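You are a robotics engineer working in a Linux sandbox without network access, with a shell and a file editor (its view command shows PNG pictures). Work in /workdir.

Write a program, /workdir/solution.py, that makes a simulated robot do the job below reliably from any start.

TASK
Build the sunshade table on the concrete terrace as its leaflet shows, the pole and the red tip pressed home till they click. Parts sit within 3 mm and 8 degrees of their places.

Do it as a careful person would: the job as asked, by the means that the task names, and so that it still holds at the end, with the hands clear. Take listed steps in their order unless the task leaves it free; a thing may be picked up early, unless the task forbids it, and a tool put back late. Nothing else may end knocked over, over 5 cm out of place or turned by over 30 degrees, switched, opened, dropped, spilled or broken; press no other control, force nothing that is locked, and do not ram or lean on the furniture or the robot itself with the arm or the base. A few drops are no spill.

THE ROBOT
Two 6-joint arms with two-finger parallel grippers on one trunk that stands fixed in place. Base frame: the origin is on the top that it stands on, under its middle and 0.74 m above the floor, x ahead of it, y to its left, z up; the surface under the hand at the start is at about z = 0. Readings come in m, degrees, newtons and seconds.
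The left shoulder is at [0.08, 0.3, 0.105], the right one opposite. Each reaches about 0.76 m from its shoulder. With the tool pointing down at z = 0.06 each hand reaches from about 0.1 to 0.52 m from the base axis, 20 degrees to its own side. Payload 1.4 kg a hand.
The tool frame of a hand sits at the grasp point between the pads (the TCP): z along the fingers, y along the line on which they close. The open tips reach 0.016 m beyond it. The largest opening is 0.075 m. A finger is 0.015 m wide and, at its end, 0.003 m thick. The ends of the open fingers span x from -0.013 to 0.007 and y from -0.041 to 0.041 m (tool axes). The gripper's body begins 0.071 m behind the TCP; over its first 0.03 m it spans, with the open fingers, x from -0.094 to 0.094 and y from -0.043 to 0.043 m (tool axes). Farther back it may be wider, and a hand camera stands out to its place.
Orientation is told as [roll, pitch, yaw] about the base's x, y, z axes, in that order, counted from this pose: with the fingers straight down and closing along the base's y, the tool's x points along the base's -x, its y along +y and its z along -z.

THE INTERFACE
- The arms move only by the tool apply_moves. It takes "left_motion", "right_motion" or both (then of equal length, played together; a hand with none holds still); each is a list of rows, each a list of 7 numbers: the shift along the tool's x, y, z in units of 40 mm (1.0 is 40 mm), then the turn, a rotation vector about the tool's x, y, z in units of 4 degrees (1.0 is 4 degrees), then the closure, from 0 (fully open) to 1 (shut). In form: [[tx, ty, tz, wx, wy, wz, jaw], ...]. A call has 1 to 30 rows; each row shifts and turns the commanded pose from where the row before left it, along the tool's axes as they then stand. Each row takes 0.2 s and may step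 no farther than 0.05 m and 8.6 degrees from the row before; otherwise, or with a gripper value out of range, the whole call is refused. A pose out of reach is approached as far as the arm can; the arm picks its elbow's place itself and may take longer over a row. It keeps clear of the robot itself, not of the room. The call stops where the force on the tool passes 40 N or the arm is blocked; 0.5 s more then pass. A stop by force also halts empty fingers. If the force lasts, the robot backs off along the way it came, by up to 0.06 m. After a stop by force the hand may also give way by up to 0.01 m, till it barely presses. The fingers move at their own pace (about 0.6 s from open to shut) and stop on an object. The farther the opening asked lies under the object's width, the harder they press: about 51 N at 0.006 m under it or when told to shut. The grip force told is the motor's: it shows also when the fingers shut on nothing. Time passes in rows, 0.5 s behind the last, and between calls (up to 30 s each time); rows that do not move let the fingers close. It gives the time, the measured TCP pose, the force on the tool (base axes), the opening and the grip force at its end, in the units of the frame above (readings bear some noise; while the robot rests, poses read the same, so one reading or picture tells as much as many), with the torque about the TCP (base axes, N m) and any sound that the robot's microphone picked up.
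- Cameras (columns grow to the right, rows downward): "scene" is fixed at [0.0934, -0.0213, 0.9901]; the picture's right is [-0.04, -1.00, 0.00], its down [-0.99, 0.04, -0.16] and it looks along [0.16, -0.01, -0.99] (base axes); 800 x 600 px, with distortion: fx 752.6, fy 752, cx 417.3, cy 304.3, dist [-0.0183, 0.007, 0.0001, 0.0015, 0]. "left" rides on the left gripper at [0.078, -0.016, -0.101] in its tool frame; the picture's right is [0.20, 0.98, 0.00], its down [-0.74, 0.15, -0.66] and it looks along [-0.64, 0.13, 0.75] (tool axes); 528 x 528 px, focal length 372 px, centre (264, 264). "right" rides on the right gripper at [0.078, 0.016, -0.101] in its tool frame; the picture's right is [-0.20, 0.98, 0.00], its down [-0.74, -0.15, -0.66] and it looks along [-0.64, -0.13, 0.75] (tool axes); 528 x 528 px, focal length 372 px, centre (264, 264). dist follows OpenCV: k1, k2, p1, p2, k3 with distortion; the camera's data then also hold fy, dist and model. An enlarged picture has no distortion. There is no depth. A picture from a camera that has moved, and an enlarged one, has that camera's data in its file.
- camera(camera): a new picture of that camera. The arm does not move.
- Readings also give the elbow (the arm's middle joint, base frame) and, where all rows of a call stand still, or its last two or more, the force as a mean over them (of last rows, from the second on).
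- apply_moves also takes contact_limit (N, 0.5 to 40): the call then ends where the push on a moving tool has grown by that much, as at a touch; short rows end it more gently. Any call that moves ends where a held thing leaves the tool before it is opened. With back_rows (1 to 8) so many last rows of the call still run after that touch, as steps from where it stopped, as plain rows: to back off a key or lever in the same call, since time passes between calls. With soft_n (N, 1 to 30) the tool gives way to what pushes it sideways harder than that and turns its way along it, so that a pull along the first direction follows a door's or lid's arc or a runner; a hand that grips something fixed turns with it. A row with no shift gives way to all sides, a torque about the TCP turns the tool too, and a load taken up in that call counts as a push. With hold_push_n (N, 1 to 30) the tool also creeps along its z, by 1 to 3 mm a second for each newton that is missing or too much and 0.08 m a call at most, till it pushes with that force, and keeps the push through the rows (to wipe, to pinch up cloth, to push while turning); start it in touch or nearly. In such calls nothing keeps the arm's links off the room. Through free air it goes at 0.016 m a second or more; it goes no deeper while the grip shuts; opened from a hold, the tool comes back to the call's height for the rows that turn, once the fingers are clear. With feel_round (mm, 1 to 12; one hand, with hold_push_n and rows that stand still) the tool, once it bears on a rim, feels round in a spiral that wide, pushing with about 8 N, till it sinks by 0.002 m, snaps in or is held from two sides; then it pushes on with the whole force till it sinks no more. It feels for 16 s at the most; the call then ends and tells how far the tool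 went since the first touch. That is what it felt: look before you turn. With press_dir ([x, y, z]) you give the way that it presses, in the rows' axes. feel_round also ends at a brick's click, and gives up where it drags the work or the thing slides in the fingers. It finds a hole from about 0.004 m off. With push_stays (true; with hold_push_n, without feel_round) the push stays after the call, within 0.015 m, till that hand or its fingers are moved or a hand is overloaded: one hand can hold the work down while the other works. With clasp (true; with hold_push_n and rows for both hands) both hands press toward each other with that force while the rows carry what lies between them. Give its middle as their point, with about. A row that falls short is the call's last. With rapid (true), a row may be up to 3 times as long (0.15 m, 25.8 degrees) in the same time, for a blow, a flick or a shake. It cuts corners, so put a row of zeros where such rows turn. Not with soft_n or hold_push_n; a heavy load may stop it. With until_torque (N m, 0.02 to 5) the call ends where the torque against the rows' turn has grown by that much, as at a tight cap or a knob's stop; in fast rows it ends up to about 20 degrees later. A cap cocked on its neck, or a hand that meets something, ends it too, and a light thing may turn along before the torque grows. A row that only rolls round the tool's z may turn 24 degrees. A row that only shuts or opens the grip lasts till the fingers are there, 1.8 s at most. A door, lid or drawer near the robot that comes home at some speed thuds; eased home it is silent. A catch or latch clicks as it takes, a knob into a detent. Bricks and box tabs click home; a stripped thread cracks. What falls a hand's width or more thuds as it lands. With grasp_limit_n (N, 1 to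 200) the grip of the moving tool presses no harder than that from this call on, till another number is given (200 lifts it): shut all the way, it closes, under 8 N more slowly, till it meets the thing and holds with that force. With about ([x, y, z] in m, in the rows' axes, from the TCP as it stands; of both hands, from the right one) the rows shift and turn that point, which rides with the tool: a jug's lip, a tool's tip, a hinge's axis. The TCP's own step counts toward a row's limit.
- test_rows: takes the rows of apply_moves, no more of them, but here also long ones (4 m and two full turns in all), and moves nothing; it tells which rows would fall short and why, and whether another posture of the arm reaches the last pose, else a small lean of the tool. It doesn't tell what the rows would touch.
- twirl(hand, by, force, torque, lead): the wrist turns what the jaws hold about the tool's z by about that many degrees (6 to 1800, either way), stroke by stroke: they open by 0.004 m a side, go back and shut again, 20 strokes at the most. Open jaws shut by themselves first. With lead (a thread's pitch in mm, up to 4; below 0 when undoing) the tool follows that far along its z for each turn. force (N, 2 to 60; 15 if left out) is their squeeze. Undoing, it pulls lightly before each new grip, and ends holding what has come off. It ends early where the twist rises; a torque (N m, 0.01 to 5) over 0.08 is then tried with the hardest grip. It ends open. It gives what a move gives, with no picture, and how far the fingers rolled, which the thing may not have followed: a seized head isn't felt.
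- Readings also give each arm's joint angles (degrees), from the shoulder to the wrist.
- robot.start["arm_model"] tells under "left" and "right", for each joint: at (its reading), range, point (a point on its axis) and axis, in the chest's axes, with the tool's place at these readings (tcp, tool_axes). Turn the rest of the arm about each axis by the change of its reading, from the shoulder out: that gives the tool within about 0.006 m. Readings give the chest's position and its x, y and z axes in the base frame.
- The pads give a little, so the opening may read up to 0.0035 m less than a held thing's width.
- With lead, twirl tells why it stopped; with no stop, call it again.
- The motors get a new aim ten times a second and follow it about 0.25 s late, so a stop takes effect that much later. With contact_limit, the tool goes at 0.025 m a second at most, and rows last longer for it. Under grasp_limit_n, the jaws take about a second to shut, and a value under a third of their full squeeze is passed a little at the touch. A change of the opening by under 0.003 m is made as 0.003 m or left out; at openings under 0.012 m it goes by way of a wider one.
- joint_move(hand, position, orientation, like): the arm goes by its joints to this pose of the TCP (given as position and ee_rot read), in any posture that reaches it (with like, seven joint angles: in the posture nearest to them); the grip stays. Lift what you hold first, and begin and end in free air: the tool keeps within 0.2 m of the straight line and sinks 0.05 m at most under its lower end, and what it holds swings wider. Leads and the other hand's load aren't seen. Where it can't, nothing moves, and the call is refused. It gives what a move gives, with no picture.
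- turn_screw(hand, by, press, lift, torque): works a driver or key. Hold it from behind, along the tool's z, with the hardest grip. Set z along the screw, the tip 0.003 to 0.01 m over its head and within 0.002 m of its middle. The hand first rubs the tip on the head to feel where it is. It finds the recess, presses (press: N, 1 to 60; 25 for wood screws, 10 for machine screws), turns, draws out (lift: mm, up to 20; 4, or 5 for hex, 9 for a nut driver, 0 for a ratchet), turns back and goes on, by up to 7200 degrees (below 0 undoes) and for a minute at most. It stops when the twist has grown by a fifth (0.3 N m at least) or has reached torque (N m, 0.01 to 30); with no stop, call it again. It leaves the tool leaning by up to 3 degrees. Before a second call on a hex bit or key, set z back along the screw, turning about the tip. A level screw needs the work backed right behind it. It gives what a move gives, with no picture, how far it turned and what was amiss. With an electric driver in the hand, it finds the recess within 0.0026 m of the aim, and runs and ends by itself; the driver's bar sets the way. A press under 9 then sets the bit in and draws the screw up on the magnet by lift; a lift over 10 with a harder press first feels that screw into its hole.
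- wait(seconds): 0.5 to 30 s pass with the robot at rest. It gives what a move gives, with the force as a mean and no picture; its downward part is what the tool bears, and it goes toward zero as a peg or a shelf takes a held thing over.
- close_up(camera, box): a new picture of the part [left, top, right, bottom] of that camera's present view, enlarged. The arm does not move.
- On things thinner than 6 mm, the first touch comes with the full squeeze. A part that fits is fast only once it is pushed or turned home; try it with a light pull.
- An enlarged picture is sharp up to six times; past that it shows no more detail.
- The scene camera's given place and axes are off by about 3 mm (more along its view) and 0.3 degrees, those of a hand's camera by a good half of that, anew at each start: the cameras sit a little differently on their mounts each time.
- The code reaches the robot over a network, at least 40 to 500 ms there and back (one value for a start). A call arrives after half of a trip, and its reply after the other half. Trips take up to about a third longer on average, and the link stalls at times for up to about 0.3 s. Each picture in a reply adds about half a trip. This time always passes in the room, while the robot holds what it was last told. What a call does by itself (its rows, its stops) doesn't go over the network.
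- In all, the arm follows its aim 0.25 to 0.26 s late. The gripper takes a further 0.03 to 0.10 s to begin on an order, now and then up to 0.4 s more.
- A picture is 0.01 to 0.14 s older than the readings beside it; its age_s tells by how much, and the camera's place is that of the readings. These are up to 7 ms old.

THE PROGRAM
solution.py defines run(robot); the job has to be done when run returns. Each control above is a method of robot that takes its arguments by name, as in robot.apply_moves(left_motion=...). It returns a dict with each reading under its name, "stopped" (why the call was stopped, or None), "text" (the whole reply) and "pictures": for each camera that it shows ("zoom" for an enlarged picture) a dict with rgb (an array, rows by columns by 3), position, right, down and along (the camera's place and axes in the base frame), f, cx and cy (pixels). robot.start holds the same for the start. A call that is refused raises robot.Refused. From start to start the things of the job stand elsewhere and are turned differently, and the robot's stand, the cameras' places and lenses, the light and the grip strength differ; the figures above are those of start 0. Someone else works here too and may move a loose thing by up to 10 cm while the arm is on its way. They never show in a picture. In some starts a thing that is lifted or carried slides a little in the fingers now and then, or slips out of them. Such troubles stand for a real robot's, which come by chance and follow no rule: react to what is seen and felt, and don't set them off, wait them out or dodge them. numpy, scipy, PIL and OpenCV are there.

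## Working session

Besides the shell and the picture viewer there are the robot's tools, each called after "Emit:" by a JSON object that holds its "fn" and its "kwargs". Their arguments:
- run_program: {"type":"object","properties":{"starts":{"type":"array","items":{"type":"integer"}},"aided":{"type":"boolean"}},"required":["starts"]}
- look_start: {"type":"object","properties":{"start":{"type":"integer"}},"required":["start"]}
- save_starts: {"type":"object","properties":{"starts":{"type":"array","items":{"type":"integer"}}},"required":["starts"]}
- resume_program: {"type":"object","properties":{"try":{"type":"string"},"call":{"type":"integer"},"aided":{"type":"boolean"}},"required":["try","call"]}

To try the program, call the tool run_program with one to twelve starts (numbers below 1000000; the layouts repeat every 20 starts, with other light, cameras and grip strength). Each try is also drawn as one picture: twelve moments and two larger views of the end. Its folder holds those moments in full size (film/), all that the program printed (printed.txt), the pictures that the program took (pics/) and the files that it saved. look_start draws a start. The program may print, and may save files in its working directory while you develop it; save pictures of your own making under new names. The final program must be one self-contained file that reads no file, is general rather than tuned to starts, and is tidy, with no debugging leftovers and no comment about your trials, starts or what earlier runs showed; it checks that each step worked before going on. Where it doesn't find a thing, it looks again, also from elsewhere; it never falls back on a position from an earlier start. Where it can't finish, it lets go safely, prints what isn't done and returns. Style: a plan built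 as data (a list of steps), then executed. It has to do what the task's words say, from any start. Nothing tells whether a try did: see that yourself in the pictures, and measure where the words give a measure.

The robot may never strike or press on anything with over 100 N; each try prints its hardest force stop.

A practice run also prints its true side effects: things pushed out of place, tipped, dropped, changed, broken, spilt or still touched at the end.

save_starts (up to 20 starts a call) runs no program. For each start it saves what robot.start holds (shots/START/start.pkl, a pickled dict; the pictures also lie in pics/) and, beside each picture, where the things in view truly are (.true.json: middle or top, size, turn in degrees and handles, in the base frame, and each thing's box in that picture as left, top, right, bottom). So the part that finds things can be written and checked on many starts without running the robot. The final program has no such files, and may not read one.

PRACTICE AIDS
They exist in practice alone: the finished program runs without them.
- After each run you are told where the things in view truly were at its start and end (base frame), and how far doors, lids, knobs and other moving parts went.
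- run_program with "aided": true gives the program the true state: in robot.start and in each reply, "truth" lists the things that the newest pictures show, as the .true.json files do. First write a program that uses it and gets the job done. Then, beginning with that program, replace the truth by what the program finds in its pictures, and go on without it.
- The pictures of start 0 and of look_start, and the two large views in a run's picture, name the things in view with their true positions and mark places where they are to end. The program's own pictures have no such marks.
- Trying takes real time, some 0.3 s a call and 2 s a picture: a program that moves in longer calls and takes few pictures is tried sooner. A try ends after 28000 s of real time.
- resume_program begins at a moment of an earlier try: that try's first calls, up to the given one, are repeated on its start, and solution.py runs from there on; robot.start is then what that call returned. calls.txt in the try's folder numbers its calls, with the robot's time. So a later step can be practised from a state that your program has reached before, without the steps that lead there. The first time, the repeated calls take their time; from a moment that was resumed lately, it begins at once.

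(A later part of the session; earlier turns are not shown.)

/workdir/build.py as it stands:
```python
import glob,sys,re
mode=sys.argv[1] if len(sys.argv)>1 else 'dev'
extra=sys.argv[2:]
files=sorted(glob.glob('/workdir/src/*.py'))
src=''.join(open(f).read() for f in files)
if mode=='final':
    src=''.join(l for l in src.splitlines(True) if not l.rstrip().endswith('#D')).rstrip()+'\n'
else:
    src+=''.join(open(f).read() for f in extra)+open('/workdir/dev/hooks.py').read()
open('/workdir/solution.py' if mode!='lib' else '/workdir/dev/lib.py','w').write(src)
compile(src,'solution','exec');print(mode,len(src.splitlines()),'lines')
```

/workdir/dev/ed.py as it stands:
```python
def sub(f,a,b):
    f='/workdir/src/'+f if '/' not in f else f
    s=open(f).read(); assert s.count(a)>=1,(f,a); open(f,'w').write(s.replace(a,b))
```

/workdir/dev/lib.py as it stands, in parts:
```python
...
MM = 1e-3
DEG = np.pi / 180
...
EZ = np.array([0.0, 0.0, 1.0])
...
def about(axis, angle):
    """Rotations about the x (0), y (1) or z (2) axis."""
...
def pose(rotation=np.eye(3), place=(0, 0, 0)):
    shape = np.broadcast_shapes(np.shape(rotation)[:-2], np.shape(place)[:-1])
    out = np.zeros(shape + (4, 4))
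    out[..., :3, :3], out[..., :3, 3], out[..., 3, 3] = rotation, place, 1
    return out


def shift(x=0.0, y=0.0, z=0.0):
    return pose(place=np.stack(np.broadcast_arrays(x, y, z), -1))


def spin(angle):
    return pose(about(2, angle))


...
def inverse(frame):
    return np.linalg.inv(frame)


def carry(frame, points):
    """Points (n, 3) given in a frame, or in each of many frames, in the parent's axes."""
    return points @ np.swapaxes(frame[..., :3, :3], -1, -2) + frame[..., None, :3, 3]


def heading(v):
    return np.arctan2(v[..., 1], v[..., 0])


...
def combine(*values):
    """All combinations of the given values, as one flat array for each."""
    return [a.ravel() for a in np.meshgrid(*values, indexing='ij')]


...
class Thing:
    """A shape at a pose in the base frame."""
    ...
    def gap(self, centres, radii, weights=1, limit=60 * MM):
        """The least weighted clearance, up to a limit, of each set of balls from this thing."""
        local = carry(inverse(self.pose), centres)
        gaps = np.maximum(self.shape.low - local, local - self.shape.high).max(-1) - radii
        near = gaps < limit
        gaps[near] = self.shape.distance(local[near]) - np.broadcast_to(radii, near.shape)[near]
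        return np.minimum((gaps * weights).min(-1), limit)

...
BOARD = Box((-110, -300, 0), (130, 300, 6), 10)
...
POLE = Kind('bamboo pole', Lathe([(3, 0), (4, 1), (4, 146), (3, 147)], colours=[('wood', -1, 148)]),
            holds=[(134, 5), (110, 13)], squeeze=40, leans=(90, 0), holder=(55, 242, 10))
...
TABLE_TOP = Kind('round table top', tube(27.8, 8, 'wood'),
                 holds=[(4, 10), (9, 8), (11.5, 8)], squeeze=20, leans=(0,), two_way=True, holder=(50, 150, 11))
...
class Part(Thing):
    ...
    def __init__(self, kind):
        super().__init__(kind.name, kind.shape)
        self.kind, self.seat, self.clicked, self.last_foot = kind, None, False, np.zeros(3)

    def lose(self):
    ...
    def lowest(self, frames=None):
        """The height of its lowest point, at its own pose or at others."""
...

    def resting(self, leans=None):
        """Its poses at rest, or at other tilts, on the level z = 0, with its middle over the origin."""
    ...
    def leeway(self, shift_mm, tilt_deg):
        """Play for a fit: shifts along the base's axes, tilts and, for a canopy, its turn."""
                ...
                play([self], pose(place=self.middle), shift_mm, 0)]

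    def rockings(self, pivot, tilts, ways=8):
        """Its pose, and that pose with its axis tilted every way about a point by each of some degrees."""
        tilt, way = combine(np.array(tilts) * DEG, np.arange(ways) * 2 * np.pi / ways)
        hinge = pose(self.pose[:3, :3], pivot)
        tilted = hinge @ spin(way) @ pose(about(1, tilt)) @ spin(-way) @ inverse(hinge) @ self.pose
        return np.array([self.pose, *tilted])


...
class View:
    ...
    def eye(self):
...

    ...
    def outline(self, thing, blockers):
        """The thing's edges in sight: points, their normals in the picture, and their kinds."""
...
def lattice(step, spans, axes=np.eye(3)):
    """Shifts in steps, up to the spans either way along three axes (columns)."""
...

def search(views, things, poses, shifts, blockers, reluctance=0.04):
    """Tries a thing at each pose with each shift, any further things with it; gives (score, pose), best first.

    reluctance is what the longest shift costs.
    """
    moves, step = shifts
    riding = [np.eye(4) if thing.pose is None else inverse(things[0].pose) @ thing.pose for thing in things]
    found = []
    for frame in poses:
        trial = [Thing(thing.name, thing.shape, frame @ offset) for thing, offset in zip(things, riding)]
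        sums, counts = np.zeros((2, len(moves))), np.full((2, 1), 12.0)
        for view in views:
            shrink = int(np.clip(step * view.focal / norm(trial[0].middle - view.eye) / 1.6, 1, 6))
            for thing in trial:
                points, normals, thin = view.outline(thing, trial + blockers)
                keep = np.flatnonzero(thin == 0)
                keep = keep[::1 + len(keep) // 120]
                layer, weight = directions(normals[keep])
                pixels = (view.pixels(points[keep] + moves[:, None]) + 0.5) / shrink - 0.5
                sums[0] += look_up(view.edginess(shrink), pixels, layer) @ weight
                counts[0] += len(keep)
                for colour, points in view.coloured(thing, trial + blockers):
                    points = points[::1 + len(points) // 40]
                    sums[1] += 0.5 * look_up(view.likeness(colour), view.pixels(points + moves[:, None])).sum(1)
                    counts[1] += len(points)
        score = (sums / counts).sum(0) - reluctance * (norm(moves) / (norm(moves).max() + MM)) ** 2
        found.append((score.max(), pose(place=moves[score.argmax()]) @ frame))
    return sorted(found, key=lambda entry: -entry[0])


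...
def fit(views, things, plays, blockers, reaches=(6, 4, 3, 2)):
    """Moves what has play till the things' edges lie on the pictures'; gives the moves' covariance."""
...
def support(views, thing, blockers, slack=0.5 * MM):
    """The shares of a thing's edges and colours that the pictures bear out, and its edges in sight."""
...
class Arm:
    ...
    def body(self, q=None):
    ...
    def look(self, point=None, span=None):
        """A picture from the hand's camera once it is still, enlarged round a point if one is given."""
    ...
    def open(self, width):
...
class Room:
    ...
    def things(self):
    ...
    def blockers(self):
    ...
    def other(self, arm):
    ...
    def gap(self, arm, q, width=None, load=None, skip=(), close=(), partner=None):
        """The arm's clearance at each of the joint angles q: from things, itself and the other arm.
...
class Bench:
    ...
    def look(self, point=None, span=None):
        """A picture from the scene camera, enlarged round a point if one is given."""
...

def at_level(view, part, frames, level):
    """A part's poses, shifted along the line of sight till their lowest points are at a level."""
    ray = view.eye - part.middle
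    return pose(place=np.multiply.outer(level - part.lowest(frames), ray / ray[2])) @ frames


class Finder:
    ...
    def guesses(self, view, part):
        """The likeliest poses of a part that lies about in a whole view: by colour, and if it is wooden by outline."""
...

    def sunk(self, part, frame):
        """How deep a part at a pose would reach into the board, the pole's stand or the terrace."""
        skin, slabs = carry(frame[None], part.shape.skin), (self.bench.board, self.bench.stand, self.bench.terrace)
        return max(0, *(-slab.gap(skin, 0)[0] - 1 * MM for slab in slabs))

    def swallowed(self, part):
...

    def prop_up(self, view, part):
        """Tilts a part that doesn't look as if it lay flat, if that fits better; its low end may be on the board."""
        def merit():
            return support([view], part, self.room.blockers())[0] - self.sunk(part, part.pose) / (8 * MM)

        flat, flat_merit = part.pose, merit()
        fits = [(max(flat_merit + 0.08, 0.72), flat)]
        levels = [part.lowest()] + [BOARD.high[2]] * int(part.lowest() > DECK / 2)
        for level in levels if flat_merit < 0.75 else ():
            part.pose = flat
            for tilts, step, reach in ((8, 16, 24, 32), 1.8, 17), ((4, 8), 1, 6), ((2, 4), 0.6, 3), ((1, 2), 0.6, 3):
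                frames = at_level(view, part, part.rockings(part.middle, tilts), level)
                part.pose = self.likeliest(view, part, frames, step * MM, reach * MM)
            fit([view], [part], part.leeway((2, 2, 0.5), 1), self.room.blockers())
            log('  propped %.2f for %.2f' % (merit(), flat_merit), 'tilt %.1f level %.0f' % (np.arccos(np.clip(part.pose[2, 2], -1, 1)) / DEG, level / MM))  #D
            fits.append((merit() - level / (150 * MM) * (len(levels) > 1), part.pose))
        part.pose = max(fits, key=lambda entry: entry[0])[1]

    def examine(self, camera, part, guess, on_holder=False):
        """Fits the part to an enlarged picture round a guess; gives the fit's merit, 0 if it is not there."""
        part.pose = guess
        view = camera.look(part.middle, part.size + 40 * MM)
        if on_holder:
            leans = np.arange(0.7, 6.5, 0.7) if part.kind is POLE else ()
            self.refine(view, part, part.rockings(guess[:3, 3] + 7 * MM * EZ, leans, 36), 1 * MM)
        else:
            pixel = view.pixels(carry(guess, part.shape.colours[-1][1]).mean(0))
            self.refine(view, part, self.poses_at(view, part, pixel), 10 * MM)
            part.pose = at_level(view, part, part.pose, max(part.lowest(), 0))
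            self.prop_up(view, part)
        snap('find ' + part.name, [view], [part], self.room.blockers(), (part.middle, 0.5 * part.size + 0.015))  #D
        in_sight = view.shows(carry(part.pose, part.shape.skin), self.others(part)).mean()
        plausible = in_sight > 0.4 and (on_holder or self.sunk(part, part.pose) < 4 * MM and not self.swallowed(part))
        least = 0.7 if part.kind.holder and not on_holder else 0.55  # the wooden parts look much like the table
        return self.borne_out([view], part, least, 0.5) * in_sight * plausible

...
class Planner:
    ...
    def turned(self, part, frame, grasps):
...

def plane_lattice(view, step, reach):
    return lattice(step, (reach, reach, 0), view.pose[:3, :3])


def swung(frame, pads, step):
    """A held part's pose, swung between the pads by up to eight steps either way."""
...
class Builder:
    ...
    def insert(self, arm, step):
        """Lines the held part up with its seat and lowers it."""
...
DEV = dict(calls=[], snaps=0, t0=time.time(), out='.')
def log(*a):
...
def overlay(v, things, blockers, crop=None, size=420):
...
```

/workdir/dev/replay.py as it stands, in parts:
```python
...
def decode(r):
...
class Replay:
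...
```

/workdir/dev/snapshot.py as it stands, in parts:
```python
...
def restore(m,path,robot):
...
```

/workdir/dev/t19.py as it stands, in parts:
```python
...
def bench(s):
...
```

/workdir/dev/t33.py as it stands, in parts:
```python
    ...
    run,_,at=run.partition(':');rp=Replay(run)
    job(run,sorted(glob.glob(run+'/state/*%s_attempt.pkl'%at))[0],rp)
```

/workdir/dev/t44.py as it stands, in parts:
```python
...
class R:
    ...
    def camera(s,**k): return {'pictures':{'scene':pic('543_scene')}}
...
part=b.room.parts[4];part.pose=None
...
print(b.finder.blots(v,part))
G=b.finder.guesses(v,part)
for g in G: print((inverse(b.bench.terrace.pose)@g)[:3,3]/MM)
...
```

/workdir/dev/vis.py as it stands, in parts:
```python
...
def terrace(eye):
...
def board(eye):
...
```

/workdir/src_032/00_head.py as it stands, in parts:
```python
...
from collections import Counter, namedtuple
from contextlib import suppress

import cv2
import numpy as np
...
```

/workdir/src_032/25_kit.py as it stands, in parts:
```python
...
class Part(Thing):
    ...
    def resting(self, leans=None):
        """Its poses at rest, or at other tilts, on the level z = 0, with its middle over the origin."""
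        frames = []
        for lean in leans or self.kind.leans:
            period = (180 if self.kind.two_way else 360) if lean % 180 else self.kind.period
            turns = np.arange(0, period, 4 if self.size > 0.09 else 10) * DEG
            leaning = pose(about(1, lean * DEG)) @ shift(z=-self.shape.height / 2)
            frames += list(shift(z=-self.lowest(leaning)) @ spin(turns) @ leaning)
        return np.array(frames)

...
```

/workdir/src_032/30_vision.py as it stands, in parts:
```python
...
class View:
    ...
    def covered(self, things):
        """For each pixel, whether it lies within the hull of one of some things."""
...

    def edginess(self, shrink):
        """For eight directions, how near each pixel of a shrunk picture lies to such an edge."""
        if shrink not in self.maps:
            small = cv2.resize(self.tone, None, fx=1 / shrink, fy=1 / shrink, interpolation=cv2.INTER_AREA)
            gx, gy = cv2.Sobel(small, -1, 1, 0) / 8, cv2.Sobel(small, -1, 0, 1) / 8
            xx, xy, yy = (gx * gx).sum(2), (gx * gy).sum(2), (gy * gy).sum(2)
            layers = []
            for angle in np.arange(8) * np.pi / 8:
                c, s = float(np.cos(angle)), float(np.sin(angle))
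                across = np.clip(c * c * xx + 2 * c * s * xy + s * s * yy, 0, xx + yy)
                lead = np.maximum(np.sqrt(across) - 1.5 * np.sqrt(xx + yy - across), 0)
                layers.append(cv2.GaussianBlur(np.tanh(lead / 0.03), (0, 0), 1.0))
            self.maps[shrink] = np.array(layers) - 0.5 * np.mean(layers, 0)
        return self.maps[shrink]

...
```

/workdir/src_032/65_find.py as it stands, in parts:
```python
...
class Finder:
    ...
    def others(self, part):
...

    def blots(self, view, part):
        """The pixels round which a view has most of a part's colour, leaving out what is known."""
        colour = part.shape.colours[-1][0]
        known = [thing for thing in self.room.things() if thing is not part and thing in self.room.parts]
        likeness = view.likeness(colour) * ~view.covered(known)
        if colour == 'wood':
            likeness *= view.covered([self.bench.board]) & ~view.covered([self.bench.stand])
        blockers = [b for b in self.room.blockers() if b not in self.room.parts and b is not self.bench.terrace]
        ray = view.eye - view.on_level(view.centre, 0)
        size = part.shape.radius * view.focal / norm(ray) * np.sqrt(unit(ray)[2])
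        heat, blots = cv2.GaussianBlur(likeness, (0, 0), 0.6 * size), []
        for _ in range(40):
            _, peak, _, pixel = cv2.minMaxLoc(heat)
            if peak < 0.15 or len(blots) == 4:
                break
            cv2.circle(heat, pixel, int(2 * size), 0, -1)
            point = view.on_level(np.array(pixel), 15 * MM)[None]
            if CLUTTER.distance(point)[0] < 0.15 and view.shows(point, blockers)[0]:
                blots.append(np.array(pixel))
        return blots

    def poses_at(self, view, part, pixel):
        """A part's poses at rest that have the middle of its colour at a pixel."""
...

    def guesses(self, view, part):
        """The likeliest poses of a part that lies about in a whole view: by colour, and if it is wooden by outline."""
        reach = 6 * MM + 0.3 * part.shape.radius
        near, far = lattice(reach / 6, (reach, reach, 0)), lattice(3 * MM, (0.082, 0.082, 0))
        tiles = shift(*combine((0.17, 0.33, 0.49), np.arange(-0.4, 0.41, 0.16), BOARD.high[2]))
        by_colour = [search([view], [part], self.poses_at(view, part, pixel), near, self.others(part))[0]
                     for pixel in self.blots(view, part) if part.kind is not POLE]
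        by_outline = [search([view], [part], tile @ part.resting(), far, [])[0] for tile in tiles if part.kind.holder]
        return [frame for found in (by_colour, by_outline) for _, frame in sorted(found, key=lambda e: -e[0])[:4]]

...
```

```bash
cd /workdir && cat dev/t19.py; echo ------; cat dev/t20.py | head -30; echo -----; cat dev/replay.py; ls runs/032_start*/state/*before_grip* runs/0[23]*/state/*before_grip* | wc -l; ls -d runs/*/state
```

```text
import sys;sys.path.insert(0,'dev')
from lib import *
from show import *
import json,glob
def truth(s): return json.load(open(glob.glob(f'shots/{s}/pics/*scene*.true.json')[0]))['things']
S={'toy stool':STOOL,'short paper sleeve':SHORT_SLEEVE,'long paper sleeve':LONG_SLEEVE,'round table top':TABLE_TOP,'large canopy':LARGE_CANOPY,'small canopy':SMALL_CANOPY,'bamboo pole':POLE,'sunshade tip':TIP}
SC=pickle.load(open('dev/scene.pkl','rb'))
class Fake:
    def __init__(s,n): s.start=pickle.load(open(f'shots/{n}/start.pkl','rb'))
def bench(s):
    b=Bench(Fake(s));b.find_site();b.room.bounds=[x for x in b.room.bounds if x.shape is not CLUTTER];b.scene.white=np.median(b.whiten(b.scene),0);return b
if __name__=='__main__':
  stats={};poses={}
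  for s in range(40):
    b=bench(s);v=b.scene;tr=truth(s);bl=b.room.blockers()
    ter=[t for t in tr if t['name']=='concrete terrace'][0];off=np.r_[b.terrace.pose[:2,3]-ter['centre'][:2],0]
    poses[s]=[]
    for t in tr:
        if t['name'] not in S: continue
        sh=S[t['name']];T=Thing(t['name'],sh)
        c=shift(*(t['centre']+off))@spin(np.arange(0,360,10)*DEG if t['tilt']>45 else np.arange(0,40,4)*DEG)@pose(about(1,(t['tilt'] if t['tilt']>45 else 0)*DEG))@shift(z=-sh.height/2)
        T.pose=search([v],[T],c,lattice(.001,(.004,.004,0)),bl)[0][1]
        poses[s].append((t['name'],T.pose,t['tilt']))
        hsv=cv2.cvtColor((cv2.GaussianBlur(v.rgb,(0,0),.8)/(255*v.white)).astype('f4'),cv2.COLOR_RGB2HSV)
        for name,pts in v.coloured(T,bl+[T]):
            if len(pts)<15: continue
            px=v.pixels(pts);x,y=np.rint(px).astype(int).T;h=hsv[y,x].copy();h[:,0]=wrap(h[:,0]-COLOURS[name][0],360)+COLOURS[name][0]
            stats.setdefault((t['name'],name),[]).append(np.percentile(h,[30,50,80],axis=0))
    for nm,pts in (('board',carry(b.board.pose,np.transpose(combine(np.arange(-100,121,10)*MM,np.arange(-290,291,10)*MM,6*MM)))),('table',np.transpose(combine(np.arange(.12,.55,.02),np.arange(-.42,.42,.02),0.)))):
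        x,y=v.pixels(pts[v.shows(pts+MM*EZ,bl)]).astype(int).T;h=hsv[y,x];stats.setdefault((nm,''),[]).append(np.percentile(h,[10,50,90],axis=0))
  for k,a in stats.items():
    a=np.array(a)*[1,100,100];print(k,len(a))
    for j,n in enumerate('HSV'): print('   ',n,'lo',np.percentile(a[:,0,j],[0,10,50]),'med',np.percentile(a[:,1,j],[0,50,100]),'hi',np.percentile(a[:,2,j],[50,90,100]))
  pickle.dump(poses,open('dev/poses.pkl','wb'))
------
import sys;sys.path.insert(0,'dev')
from t19 import *
import lib
lib.log=lambda *a:None
import os;ONLY=[x for x in os.environ.get("ONLY","").split(",") if x]
P=pickle.load(open('dev/poses.pkl','rb'))
def plan(pl,p,st):
    try: return pl.plan([p],st)
    except Trouble: return Pick(np.inf)
def describe(pl,p,st,pk):
    o='%s%s %.0f t%.0f'%('/' if abs(p.pose[2,2])<.5 else '',pk.arm.hand[0],pk.cost,np.arccos(-pk.tool[2,2])/DEG)
    if pl.care<1: o+=' care%.1f'%pl.care
    if pk.stop is not None:
        o+=' VIA'+('^' if pk.stop[2,2]>.5 else '')
        p.pose=pk.stop;pk=plan(pl,p,st)
        return o+' '+(describe(pl,p,st,pk) if pk.arm else 'FAIL')
    G=inverse(pk.part_pose)@pk.tool;c,t=pl.on_seat(pk.arm,p,st,G[None])
    if st.press: o+=' L%.0f'%(leverage(pk.arm,pk.arm.solve(t[0]))/MM)
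    elif st.on_pole: o+=' d%.0f'%((t[0]@inverse(G))[2,3]/MM-st.seat[1])
    return o
for s in map(int,sys.argv[1:]):
    b=bench(s);b.choose_rests()
    for a in b.arms: a.q=b.rests[a][0]
    parts=b.room.parts
    have=list(P[s])
    for p in parts:
        c=[h for h in have if h[0]==TRUE_NAMES.get(p.name,p.name)] or [h for h in P[(s+20)%40] if h[0]==TRUE_NAMES.get(p.name,p.name)]
        if c: p.pose=c[0][1]; have=[h for h in have if h is not c[0]]
        if p.kind.holder: p.pose=b.held_by_board(p.kind)
    pl=Planner(b);out=[];t0=time.time()
-----
"""replay.py RUN [extra.py]: runs the present source on a recorded try; goes on with ideal moves after its end"""
import sys,pickle,subprocess,os,cv2,numpy as np
def load(run):
    f=open(run+'/rec.pkl','rb');st=pickle.load(f);calls=[]
    if isinstance(st,tuple): return st
    try:
        while 1: calls.append(pickle.load(f))
    except EOFError: return st,calls
def decode(r):
    r=dict(r);r['pictures']={c:dict(p,rgb=cv2.imdecode(p['rgb'],1)) for c,p in r['pictures'].items()};return r
class End(BaseException): pass
class Replay:
    class Refused(Exception): pass
    def __init__(s,run,stop=None): s.start,s.calls=load(run);s.i=0;s.stop=stop or len(s.calls)
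    def __getattr__(s,name):
        def call(**k):
            if s.i>=s.stop: raise End('end of record')
            n,kk,r=s.calls[s.i]
            if n!=name or set(k)!=set(kk): raise End('diverged at %d: %s %s for %s %s'%(s.i,name,list(k),n,list(kk)))
            s.i+=1;return decode(r)
        return call
if __name__=='__main__':
    subprocess.run(['python3','/workdir/build.py','lib']+sys.argv[2:]);sys.path.insert(0,'/workdir/dev')
    import lib
    lib.DEV['out']='/workdir/view'
    rec=lib.Recorder(Replay(sys.argv[1]))
    try: lib.plain_run(rec)
    except End as e: print(e)
434
runs/020_start1/state
runs/020_start10/state
runs/020_start11/state
runs/020_start3/state
runs/020_start4/state
runs/020_start9/state
runs/021_start1/state
runs/021_start12/state
runs/021_start14/state
runs/021_start15/state
runs/021_start17/state
runs/021_start18/state
runs/021_start19/state
runs/021_start2/state
runs/021_start5/state
runs/021_start6/state
runs/021_start8/state
runs/022_start0/state
runs/022_start15/state
runs/022_start6/state
runs/023_start31/state
runs/024_start35/state
runs/024_start37/state
runs/028_start60/state
runs/028_start69/state
runs/032_start0/state
runs/032_start10/state
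runs/032_start12/state
runs/032_start17/state
runs/032_start2/state
runs/032_start3/state
runs/032_start5/state
runs/032_start6/state
```

```bash
cd /workdir && cat build.py && mkdir -p /tmp/old && cp -r src /tmp/src_new && rm -rf src && cp -r src_032 src && python3 build.py lib && cp dev/lib.py dev/lib_old.py && rm -rf src && cp -r /tmp/src_new src && rm -rf /tmp/src_new && python3 - <<'EOF'
import sys;sys.path.insert(0,'dev')
from ed import sub
sub('src/25_kit.py','''    def rockings(self, pivot, tilts, ways=8):
        """Its pose, and that pose with its axis tilted every way about a point by each of some degrees."""
        tilt, way = combine(np.array(tilts) * DEG, np.arange(ways) * 2 * np.pi / ways)
        hinge = pose(self.pose[:3, :3], pivot)
        tilted = hinge @ spin(way) @ pose(about(1, tilt)) @ spin(-way) @ inverse(hinge) @ self.pose
        return np.array([self.pose, *tilted])
''','''    def rockings(self, pivot, tilts, ways=8, first=0.0):
        """Its pose, and that pose with its axis tilted every way about a point by each of some degrees."""
        tilt, way = combine(np.array(tilts) * DEG, first + np.arange(ways) * 2 * np.pi / ways)
        hinge = pose(self.pose[:3, :3], pivot)
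        tilted = hinge @ spin(way) @ pose(about(1, tilt)) @ spin(-way) @ inverse(hinge) @ self.pose
        return np.array([self.pose, *tilted])

    def leanings(self, eye, tilts):
        """Its rockings about its middle, toward and away from an eye among others; a canopy's are also turned."""
        frames = self.rockings(self.middle, tilts, first=heading(carry(inverse(self.pose), eye[None])[0]))
        most = len(tilts) // 2 * self.kind.pointed
        return (frames[:, None] @ spin(np.arange(-most, most + 1) * tilts[0] * DEG)).reshape(-1, 4, 4)
''')
sub('src/25_kit.py','''        self.kind, self.seat, self.clicked, self.last_foot = kind, None, False, np.zeros(3)
''','''        self.kind, self.seat, self.last_foot = kind, None, np.zeros(3)
        self.clicked = self.propped = False
''')
sub('src/65_find.py','''def at_level(view, part, frames, level):
    """A part's poses, shifted along the line of sight till their lowest points are at a level."""
    ray = view.eye - part.middle
    return pose(place=np.multiply.outer(level - part.lowest(frames), ray / ray[2])) @ frames
''','''# Ever finer searches for a part that leans: its tilts in degrees, the step and the reach of its shifts in mm.
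LEANS = ((8, 16, 24, 32), 2, 18), ((4, 8), 1, 6), ((2, 4), 0.6, 3), ((1, 2), 0.6, 3)


def at_level(view, part, frame, level):
    """A part's pose, shifted along the line of sight till its lowest point is at a level, or at each of many."""
    ray = view.eye - carry(frame, part.shape.height / 2 * EZ[None])[0]
    return pose(place=np.multiply.outer(level - part.lowest(frame), ray / ray[2])) @ frame
''')
sub('src/65_find.py','''    def sunk(self, part, frame):
        """How deep a part at a pose would reach into the board, the pole's stand or the terrace."""
        skin, slabs = carry(frame[None], part.shape.skin), (self.bench.board, self.bench.stand, self.bench.terrace)
        return max(0, *(-slab.gap(skin, 0)[0] - 1 * MM for slab in slabs))
''','''    def sunk(self, part, frames, bearers=()):
        """How deep a part at some poses would reach into the board, the pole's stand, the terrace or other things."""
        skin, slabs = carry(frames, part.shape.skin), (self.bench.board, self.bench.stand, self.bench.terrace)
        return np.max([-thing.gap(skin, 0, limit=0) - 1 * MM for thing in (*slabs, *bearers)], 0).clip(0)

    def bearers(self, part):
        """The parts that another may well lie on."""
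        return [other for other in self.room.parts if other is not part and other.pose is not None
                and (other.seat is not None or other.kind is TABLE_TOP)]

    def bedded(self, view, part, frame):
        """A part's pose, shifted along the line of sight to the lowest place at which there is room for it."""
        frames = at_level(view, part, frame, np.arange(-1, 70) * MM)
        return frames[1 + self.sunk(part, frames[:-1], self.bearers(part)).argmin()]
''')
import re
s=open('src/65_find.py').read()
a=s.index('    def prop_up(');b=s.index('    def examine(')
s=s[:a]+'''    def prop_up(self, view, part):
        """Tilts or raises a part that doesn't look as if it lay flat on the ground, if that fits better."""
        def merit():
            edges, colours, _ = support([view], part, self.room.blockers())
            return edges - self.sunk(part, part.pose, self.bearers(part)) / (8 * MM), colours

        flat, (flat_merit, colours) = part.pose, merit()
        if flat_merit > 0.75 or colours < 0.5:
            return
        for tilts, step, reach in LEANS:
            found = search([view], [part], part.leanings(view.eye, tilts), plane_lattice(view, step * MM, reach * MM),
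                           [arm.body() for arm in self.room.arms])
            found = [(score, self.bedded(view, part, frame)) for score, frame in found[:8]]
            part.pose = max(found, key=lambda entry: entry[0] - entry[1][2, 3] / (300 * MM))[1]
        fit([view], [part], part.leeway((2, 2, 0.5), 1), self.room.blockers())
        log('  propped %.2f for %.2f' % (merit()[0], flat_merit), 'tilt %.1f level %.0f' % (np.arccos(np.clip(part.pose[2, 2], -1, 1)) / DEG, part.lowest() / MM))  #D
        if merit()[0] > np.clip(0.72, flat_merit + 0.08, flat_merit + 0.3):
            part.propped = True
        else:
            part.pose = flat

'''+s[b:]
open('src/65_find.py','w').write(s)
sub('src/65_find.py','''        part.pose = guess
        view = camera.look''','''        part.pose, part.propped = guess, False
        view = camera.look''')
sub('src/75_sight.py','''def plane_lattice(view, step, reach):
    return lattice(step, (reach, reach, 0), view.pose[:3, :3])


''','')
sub('src/30_vision.py','''def search(views''','''def plane_lattice(view, step, reach):
    return lattice(step, (reach, reach, 0), view.pose[:3, :3])


def search(views''')
EOF
sed -i 's/for p in b.room.parts: p.last_foot=getattr(p,.last_foot.,np.zeros(3))/for p in b.room.parts: p.last_foot=getattr(p,"last_foot",np.zeros(3));p.propped=getattr(p,"propped",False)/' dev/snapshot.py
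python3 build.py lib; rm -rf view/snap; SNAP=1 python3 dev/t33.py runs/032_start3:0603 runs/032_start17:0804 runs/032_start10:0759 runs/032_start12:0605 runs/032_start6:0253 runs/032_start2:0470 runs/032_start0:0290 2>&1 | cut -c1-200; python3 dev/t44.py
```

```text
import glob,sys,re
mode=sys.argv[1] if len(sys.argv)>1 else 'dev'
extra=sys.argv[2:]
files=sorted(glob.glob('/workdir/src/*.py'))
src=''.join(open(f).read() for f in files)
if mode=='final':
    src=''.join(l for l in src.splitlines(True) if not l.rstrip().endswith('#D')).rstrip()+'\n'
else:
    src+=''.join(open(f).read() for f in extra)+open('/workdir/dev/hooks.py').read()
open('/workdir/solution.py' if mode!='lib' else '/workdir/dev/lib.py','w').write(src)
compile(src,'solution','exec');print(mode,len(src.splitlines()),'lines')
lib 2300 lines
lib 2326 lines
== runs/032_start3 603
[606] terrace [-0.  0.  0.] 0.0 deg 0.81 339
[606]   propped 0.87 for -0.81 tilt 27.7 level 8
[606]   support large canopy 0.95 1.00 210
[606]   at large canopy [ 63.5 -30.   54.5] tilt 27.7 err [-1.4  1.1  1.5] true tilt 28
5 s
== runs/032_start17 804
[808] terrace [-0.  0.  0.] 0.0 deg 0.86 340
[808]   propped 0.90 for -0.17 tilt 9.7 level 7
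[808]   support large canopy 0.90 1.00 219
[808]   at large canopy [ 80.8 -51.3  37.4] tilt 9.7 
[808]   MISSING small canopy
4 s
== runs/032_start10 759
[761] terrace [-0. -0.  0.] 0.0 deg 0.91 379
[761]   propped 0.95 for 0.12 tilt 11.0 level 5
[761]   support large canopy 0.95 0.99 220
[761]   at large canopy [ 94.6 -36.2  36.8] tilt 11.0 
3 s
== runs/032_start12 605
[607] terrace [-0.  0.  0.] 0.0 deg 0.84 383
[607]   propped 0.93 for -0.70 tilt 27.3 level 9
[607]   support large canopy 0.93 1.00 219
[607]   at large canopy [ 68.1 -16.1  55.5] tilt 27.3 
3 s
== runs/032_start6 253
[255] terrace [-0.  0.  0.] 0.0 deg 0.99 440
[255]   support bamboo pole 0.02 0.87 202
      (cut)
[255]   propped 0.08 for 0.10 tilt 84.6 level 0
[255]   support bamboo pole 0.10 0.98 217
[255]   support bamboo pole 0.24 0.32 150
      (cut)
[255]   propped 0.13 for 0.08 tilt 86.8 level 0
[255]   support bamboo pole 0.08 1.00 221
[255]   propped 0.42 for 0.04 tilt 66.6 level -0
[255]   support bamboo pole 0.42 0.98 216
[255]   MISSING bamboo pole
64 s
== runs/032_start2 470
[472] terrace [ 0. -0.  0.] -0.0 deg 0.99 419
[472]   support short blue sleeve 0.98 0.91 82
[472]   at short blue sleeve [ 76.1 166.6  21. ] tilt 0.4 
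1 s
== runs/032_start0 290
[292] terrace [0. 0. 0.] -0.0 deg 1.00 454
[292]   support bamboo pole 0.16 0.53 203
[292]   support bamboo pole 0.00 0.00 0
[292]   propped 0.36 for 0.24 tilt 91.1 level -0
[292]   support bamboo pole 0.24 1.00 216
[292]   propped 0.41 for 0.41 tilt 60.8 level 0
[292]   support bamboo pole 0.41 1.00 217
[292]   propped 0.39 for 0.19 tilt 89.8 level 0
[292]   support bamboo pole 0.24 0.96 183
[292]   MISSING bamboo pole
64 s
[array([476, 333]), array([441, 313]), array([493, 455]), array([510, 450])]
[69.  28.2  6. ]
[ 58.1 136.    6. ]
[-114.3 -308.8    6. ]
[ -64.1 -314.6   -0. ]
[ 58.5 244.8   6. ]
[ 183.8 -437.     6. ]
[-211.5 -287.8    6. ]
[110.4 322.9   6. ]
[544]   propped 0.99 for 0.33 tilt 26.4 level 7
[544]   support round table top 0.99 0.98 94
0.985944379451863 [[44.5 67.2]
 [ 0.1 26.9]
 [89.6 18.5]] 7.116444123314666
[545]   propped 0.98 for 0.26 tilt 26.4 level 7
[545]   support round table top 0.98 0.99 94
0.9838357925280932 [[44.5 67.3]
 [ 0.1 27.1]
 [89.6 18.2]] 6.899041744146036
[546]   propped 0.99 for 0.31 tilt 26.5 level 8
[546]   support round table top 0.99 0.99 93
0.9856484761116787 [[44.7 66.7]
 [ 0.2 26.2]
 [89.5 19. ]] 7.591804309898361
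[546] plan round table top left 3.0
left 3.007088655903595 1
```

```bash
cd /workdir && python3 - <<'EOF'
import sys;sys.path.insert(0,'dev')
from ed import sub
sub('src/00_head.py','from contextlib import suppress\n','from contextlib import suppress\nfrom copy import copy\n')
sub('src/25_kit.py','''            turns = np.arange(0, period, 4 if self.size > 0.09 else 10) * DEG
''','''            count = period // (4 if self.size > 0.09 else 10) | 1  # odd, so that no two are half a turn apart
            turns = np.arange(count) * period / count * DEG
''')
sub('src/30_vision.py','''    def edginess(self, shrink):''','''    def weighted(self, colour, weights):
        """The same view with a colour counting more or less from pixel to pixel."""
        twin = copy(self)
        twin.maps = {**self.maps, colour: self.likeness(colour) * weights}
        return twin

    def edginess(self, shrink):''')
sub('src/65_find.py','''        """The pixels round which a view has most of a part's colour, leaving out what is known."""
        colour = part.shape.colours[-1][0]
        known = [thing for thing in self.room.things() if thing is not part and thing in self.room.parts]
        likeness = view.likeness(colour) * ~view.covered(known)
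        if colour == 'wood':
            likeness *= view.covered([self.bench.board]) & ~view.covered([self.bench.stand])
        blockers''','''        """The pixels round which a view has most of a part's colour; for wood, on the board only."""
        likeness = view.likeness(part.colour) * (view.covered([self.bench.board]) | (part.colour != 'wood'))
        blockers''')
sub('src/65_find.py','''        reach = 6 * MM + 0.3 * part.shape.radius
''','''        weights = ~view.covered([other for other in self.room.parts if other is not part and other.pose is not None])
        if part.colour == 'wood':
            weights = weights * ~view.covered([self.bench.stand]) * np.where(view.covered([self.bench.board]), 1, 0.6)
        view, reach = view.weighted(part.colour, weights), 6 * MM + 0.3 * part.shape.radius
''')
sub('src/25_kit.py','''        self.clicked = self.propped = False
''','''        self.colour, self.clicked, self.propped = kind.shape.colours[-1][0], False, False
''')
EOF
sed -i 's/p.propped=getattr(p,"propped",False)/p.propped=getattr(p,"propped",False);p.colour=p.shape.colours[-1][0]/' dev/snapshot.py
python3 build.py lib; rm -rf view/snap; (SNAP=1 python3 dev/t33.py runs/032_start6:0253 2>&1 | cut -c1-200 > /tmp/a.txt) & SNAP=1 python3 dev/t33.py runs/032_start0:0290 2>&1 | cut -c1-200; wait; cat /tmp/a.txt; python3 dev/sheet.py 5 330 'view/snap/*find*'
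```

```text
lib 2333 lines
== runs/032_start0 290
[292] terrace [0. 0. 0.] -0.0 deg 1.00 454
[292]   support bamboo pole 0.16 0.53 203
      (cut)
[292]   propped 0.70 for 0.65 tilt 91.0 level 7
[292]   support bamboo pole 0.65 0.75 201
[292]   support bamboo pole 0.27 0.00 2
[292]   propped 0.38 for 0.36 tilt 82.7 level 0
[292]   support bamboo pole 0.36 1.00 216
      (cut)
[292]   propped 0.43 for 0.17 tilt 97.8 level 0
[292]   support bamboo pole 0.17 0.82 118
[292]   MISSING bamboo pole
89 s
== runs/032_start6 253
[255] terrace [-0.  0.  0.] 0.0 deg 0.99 440
[255]   support bamboo pole 0.02 0.87 202
      (cut)
[255]   propped 0.12 for 0.13 tilt 88.8 level 0
[255]   support bamboo pole 0.13 0.94 213
      (cut)
[255]   propped 0.39 for 0.05 tilt 71.1 level 0
[255]   support bamboo pole 0.39 0.82 121
      (cut)
[255]   propped 0.09 for 0.15 tilt 84.5 level -0
[255]   support bamboo pole 0.15 0.99 231
      (cut)
[255]   propped 0.35 for 0.32 tilt 67.6 level -0
[255]   support bamboo pole 0.32 1.00 161
[255]   MISSING bamboo pole
87 s
```

View /workdir/view/a.png

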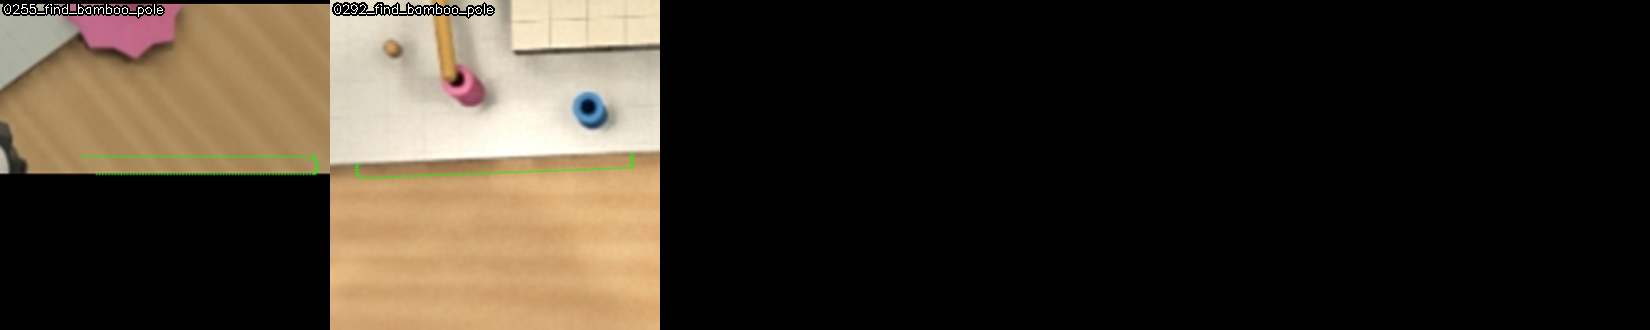

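```bash
cd /workdir && cat > dev/t50.py <<'EOF'
"""pole guesses drawn on the scene picture"""
import sys,glob,os,time;sys.path.insert(0,'dev')
import lib,snapshot
from lib import *
from replay import *
DEV['out']='view';ims=[]
for run in sys.argv[1:]:
    run,_,at=run.partition(':');rp=Replay(run);f=sorted(glob.glob(run+'/state/*%s_attempt.pkl'%at))[0]
    i=int(os.path.basename(f)[:4]);b,_=snapshot.restore(lib,f,rp)
    j=next(k for k in range(i,len(rp.calls)) if rp.calls[k][0]=='camera' and rp.calls[k][1]['camera']=='scene')
    for a in b.room.arms: a.q=b.bench.rests[a][0]
    lib.photograph=lambda *a:decode(rp.calls[j][2])['pictures']['scene']
    v=b.bench.look();p=b.room.parts[2];p.pose=None;t=time.time()
    G=b.finder.guesses(v,p);print(time.time()-t)
    for g in G: print((inverse(b.bench.terrace.pose)@g)[:3,2:].T*[[100],[1000]])
    ims.append(np.hstack([overlay(v,[Thing('p',p.shape,g) for g in G],[]),np.repeat((v.likeness('wood')*255).astype('u1')[...,None],3,2)]))
cv2.imwrite('view/a.png',np.vstack(ims))
EOF
python3 dev/t50.py runs/032_start6:0253
```

```text
39.90170431137085
[[  -1.6 -100.     0. ]
 [  98.8 -302.5   10. ]]
[[  -1.8  100.    -0. ]
 [-115.2 -286.7   10. ]]
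[[  -1.6 -100.     0. ]
 [ 246.7 -199.4   10. ]]
[[  -8.5  -99.6    0. ]
 [ -50.1 -306.    10. ]]
```

View /workdir/view/a.png

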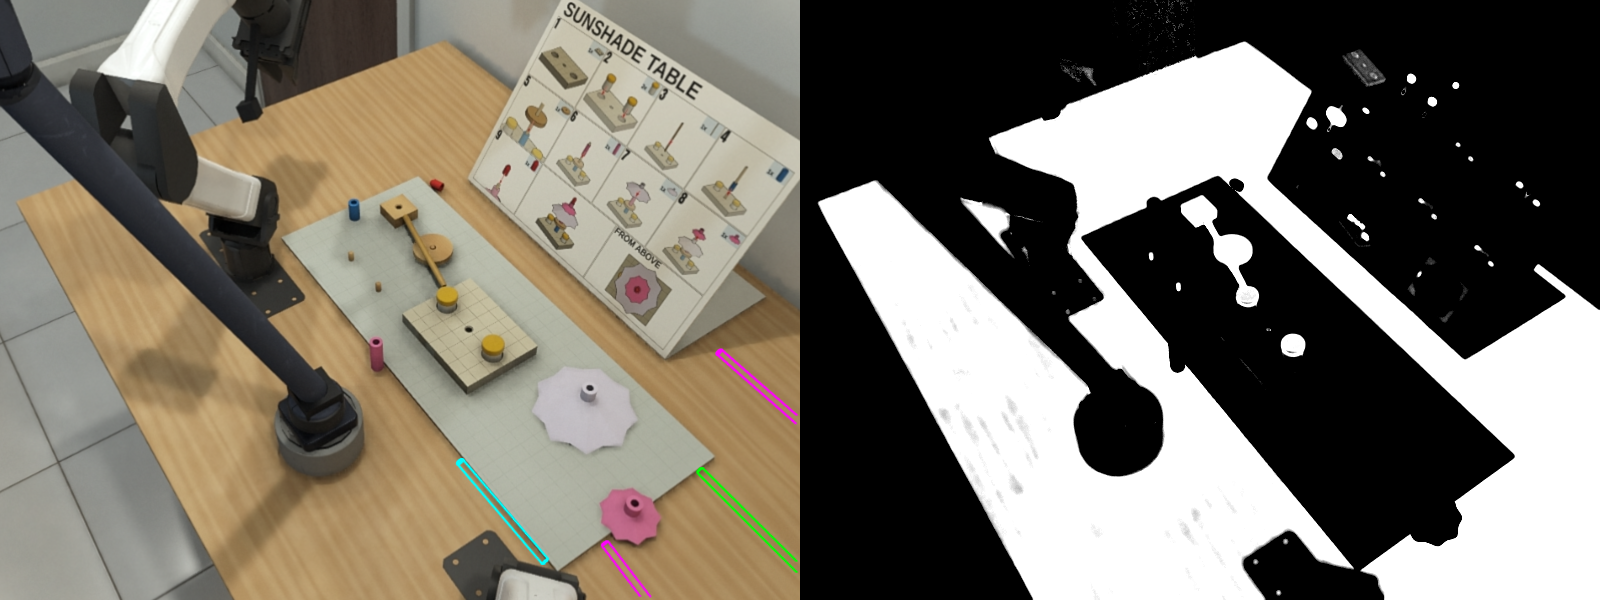

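```bash
cd /workdir && python3 - <<'EOF'
s=open('src/65_find.py').read()
a=s.index('    def blots(');b=s.index('        blockers = [b for b in self.room.blockers() if b not in self.room.parts')
s=s[:a]+'''    def telling(self, view, part):
        """The pixels at which a part's colour would tell of it: not on known parts, and wood only on the board."""
        free = ~view.covered([other for other in self.room.parts if other is not part and other.pose is not None])
        if part.colour == 'wood':
            free &= view.covered([self.bench.board]) & ~view.covered([self.bench.stand])
        return free

    def blots(self, view, part):
        """The pixels round which a view has most of a part's colour."""
        likeness = view.likeness(part.colour) * self.telling(view, part)
'''+s[b:]
a=s.index('    def guesses(');b=s.index('    def sunk(')
s=s[:a]+'''    def by_colour(self, view, part):
        """Scored poses of a part at the blots of its colour."""
        reach = 6 * MM + 0.3 * part.shape.radius
        shifts = lattice(reach / 6, (reach, reach, 0))
        return [search([view], [part], self.poses_at(view, part, pixel), shifts, self.others(part))[0]
                for pixel in self.blots(view, part)]

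    def by_outline(self, view, part):
        """Scored poses of a part: the best on each tile of the table."""
        view, found = view.weighted(part.colour, np.where(self.telling(view, part), 1, 0.6)), []
        coarse, fine = lattice(3 * MM, (0.082, 0.082, 0)), lattice(0.8 * MM, (3 * MM, 3 * MM, 0))
        for tile in shift(*combine((0.17, 0.33, 0.49), np.arange(-0.4, 0.41, 0.16), BOARD.high[2])):
            frames = [frame for _, frame in search([view], [part], tile @ part.resting(), coarse, [])[:5]]
            found.append(search([view], [part], frames, fine, self.others(part))[0])
        return found

    def guesses(self, view, part):
        """The likeliest poses of a part that lies about in a whole view: by colour, and if it is wooden by outline."""
        for method in [self.by_colour] * (part.kind is not POLE) + [self.by_outline] * (part.colour == 'wood'):
            yield from (frame for _, frame in sorted(method(view, part), key=lambda entry: -entry[0])[:4])

'''+s[b:]
open('src/65_find.py','w').write(s)
EOF
python3 build.py lib; sed -i 's/G=b.finder.guesses(v,p);/G=list(b.finder.guesses(v,p));/' dev/t50.py; sed -i 's/G=b.finder.guesses(v,part)/G=list(b.finder.guesses(v,part))/' dev/t44.py;  python3 dev/t50.py runs/032_start6:0253 runs/032_start0:0290 runs/032_start2:0248
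```

```text
lib 2348 lines
39.71869492530823
[[25.5 96.7 -0. ]
 [22.7 88.6 10. ]]
[[-22.1 -97.5   0. ]
 [ 50.3 201.2  10. ]]
[[  -1.6 -100.     0. ]
 [  99.6 -301.7   10. ]]
[[  -1.6 -100.     0. ]
 [-117.  -136.    10. ]]
43.767045736312866
[[ 99.   14.   -0. ]
 [-87.3 100.4  10. ]]
[[   5.    99.9   -0. ]
 [ 147.4 -154.6   10. ]]
[[  -1.5 -100.     0. ]
 [-114.7   51.8   10. ]]
[[  -1.5 -100.     0. ]
 [ 154.9  143.3   10. ]]
43.62963581085205
[[ 38.6 -92.2   0. ]
 [ 98.8  61.8  10. ]]
[[ 38.6 -92.2   0. ]
 [ 99.4  61.8  10. ]]
[[  -1.7  100.    -0. ]
 [-114.2   20.6   10. ]]
[[  -1.7  100.    -0. ]
 [ -85.1 -449.6   10. ]]
```

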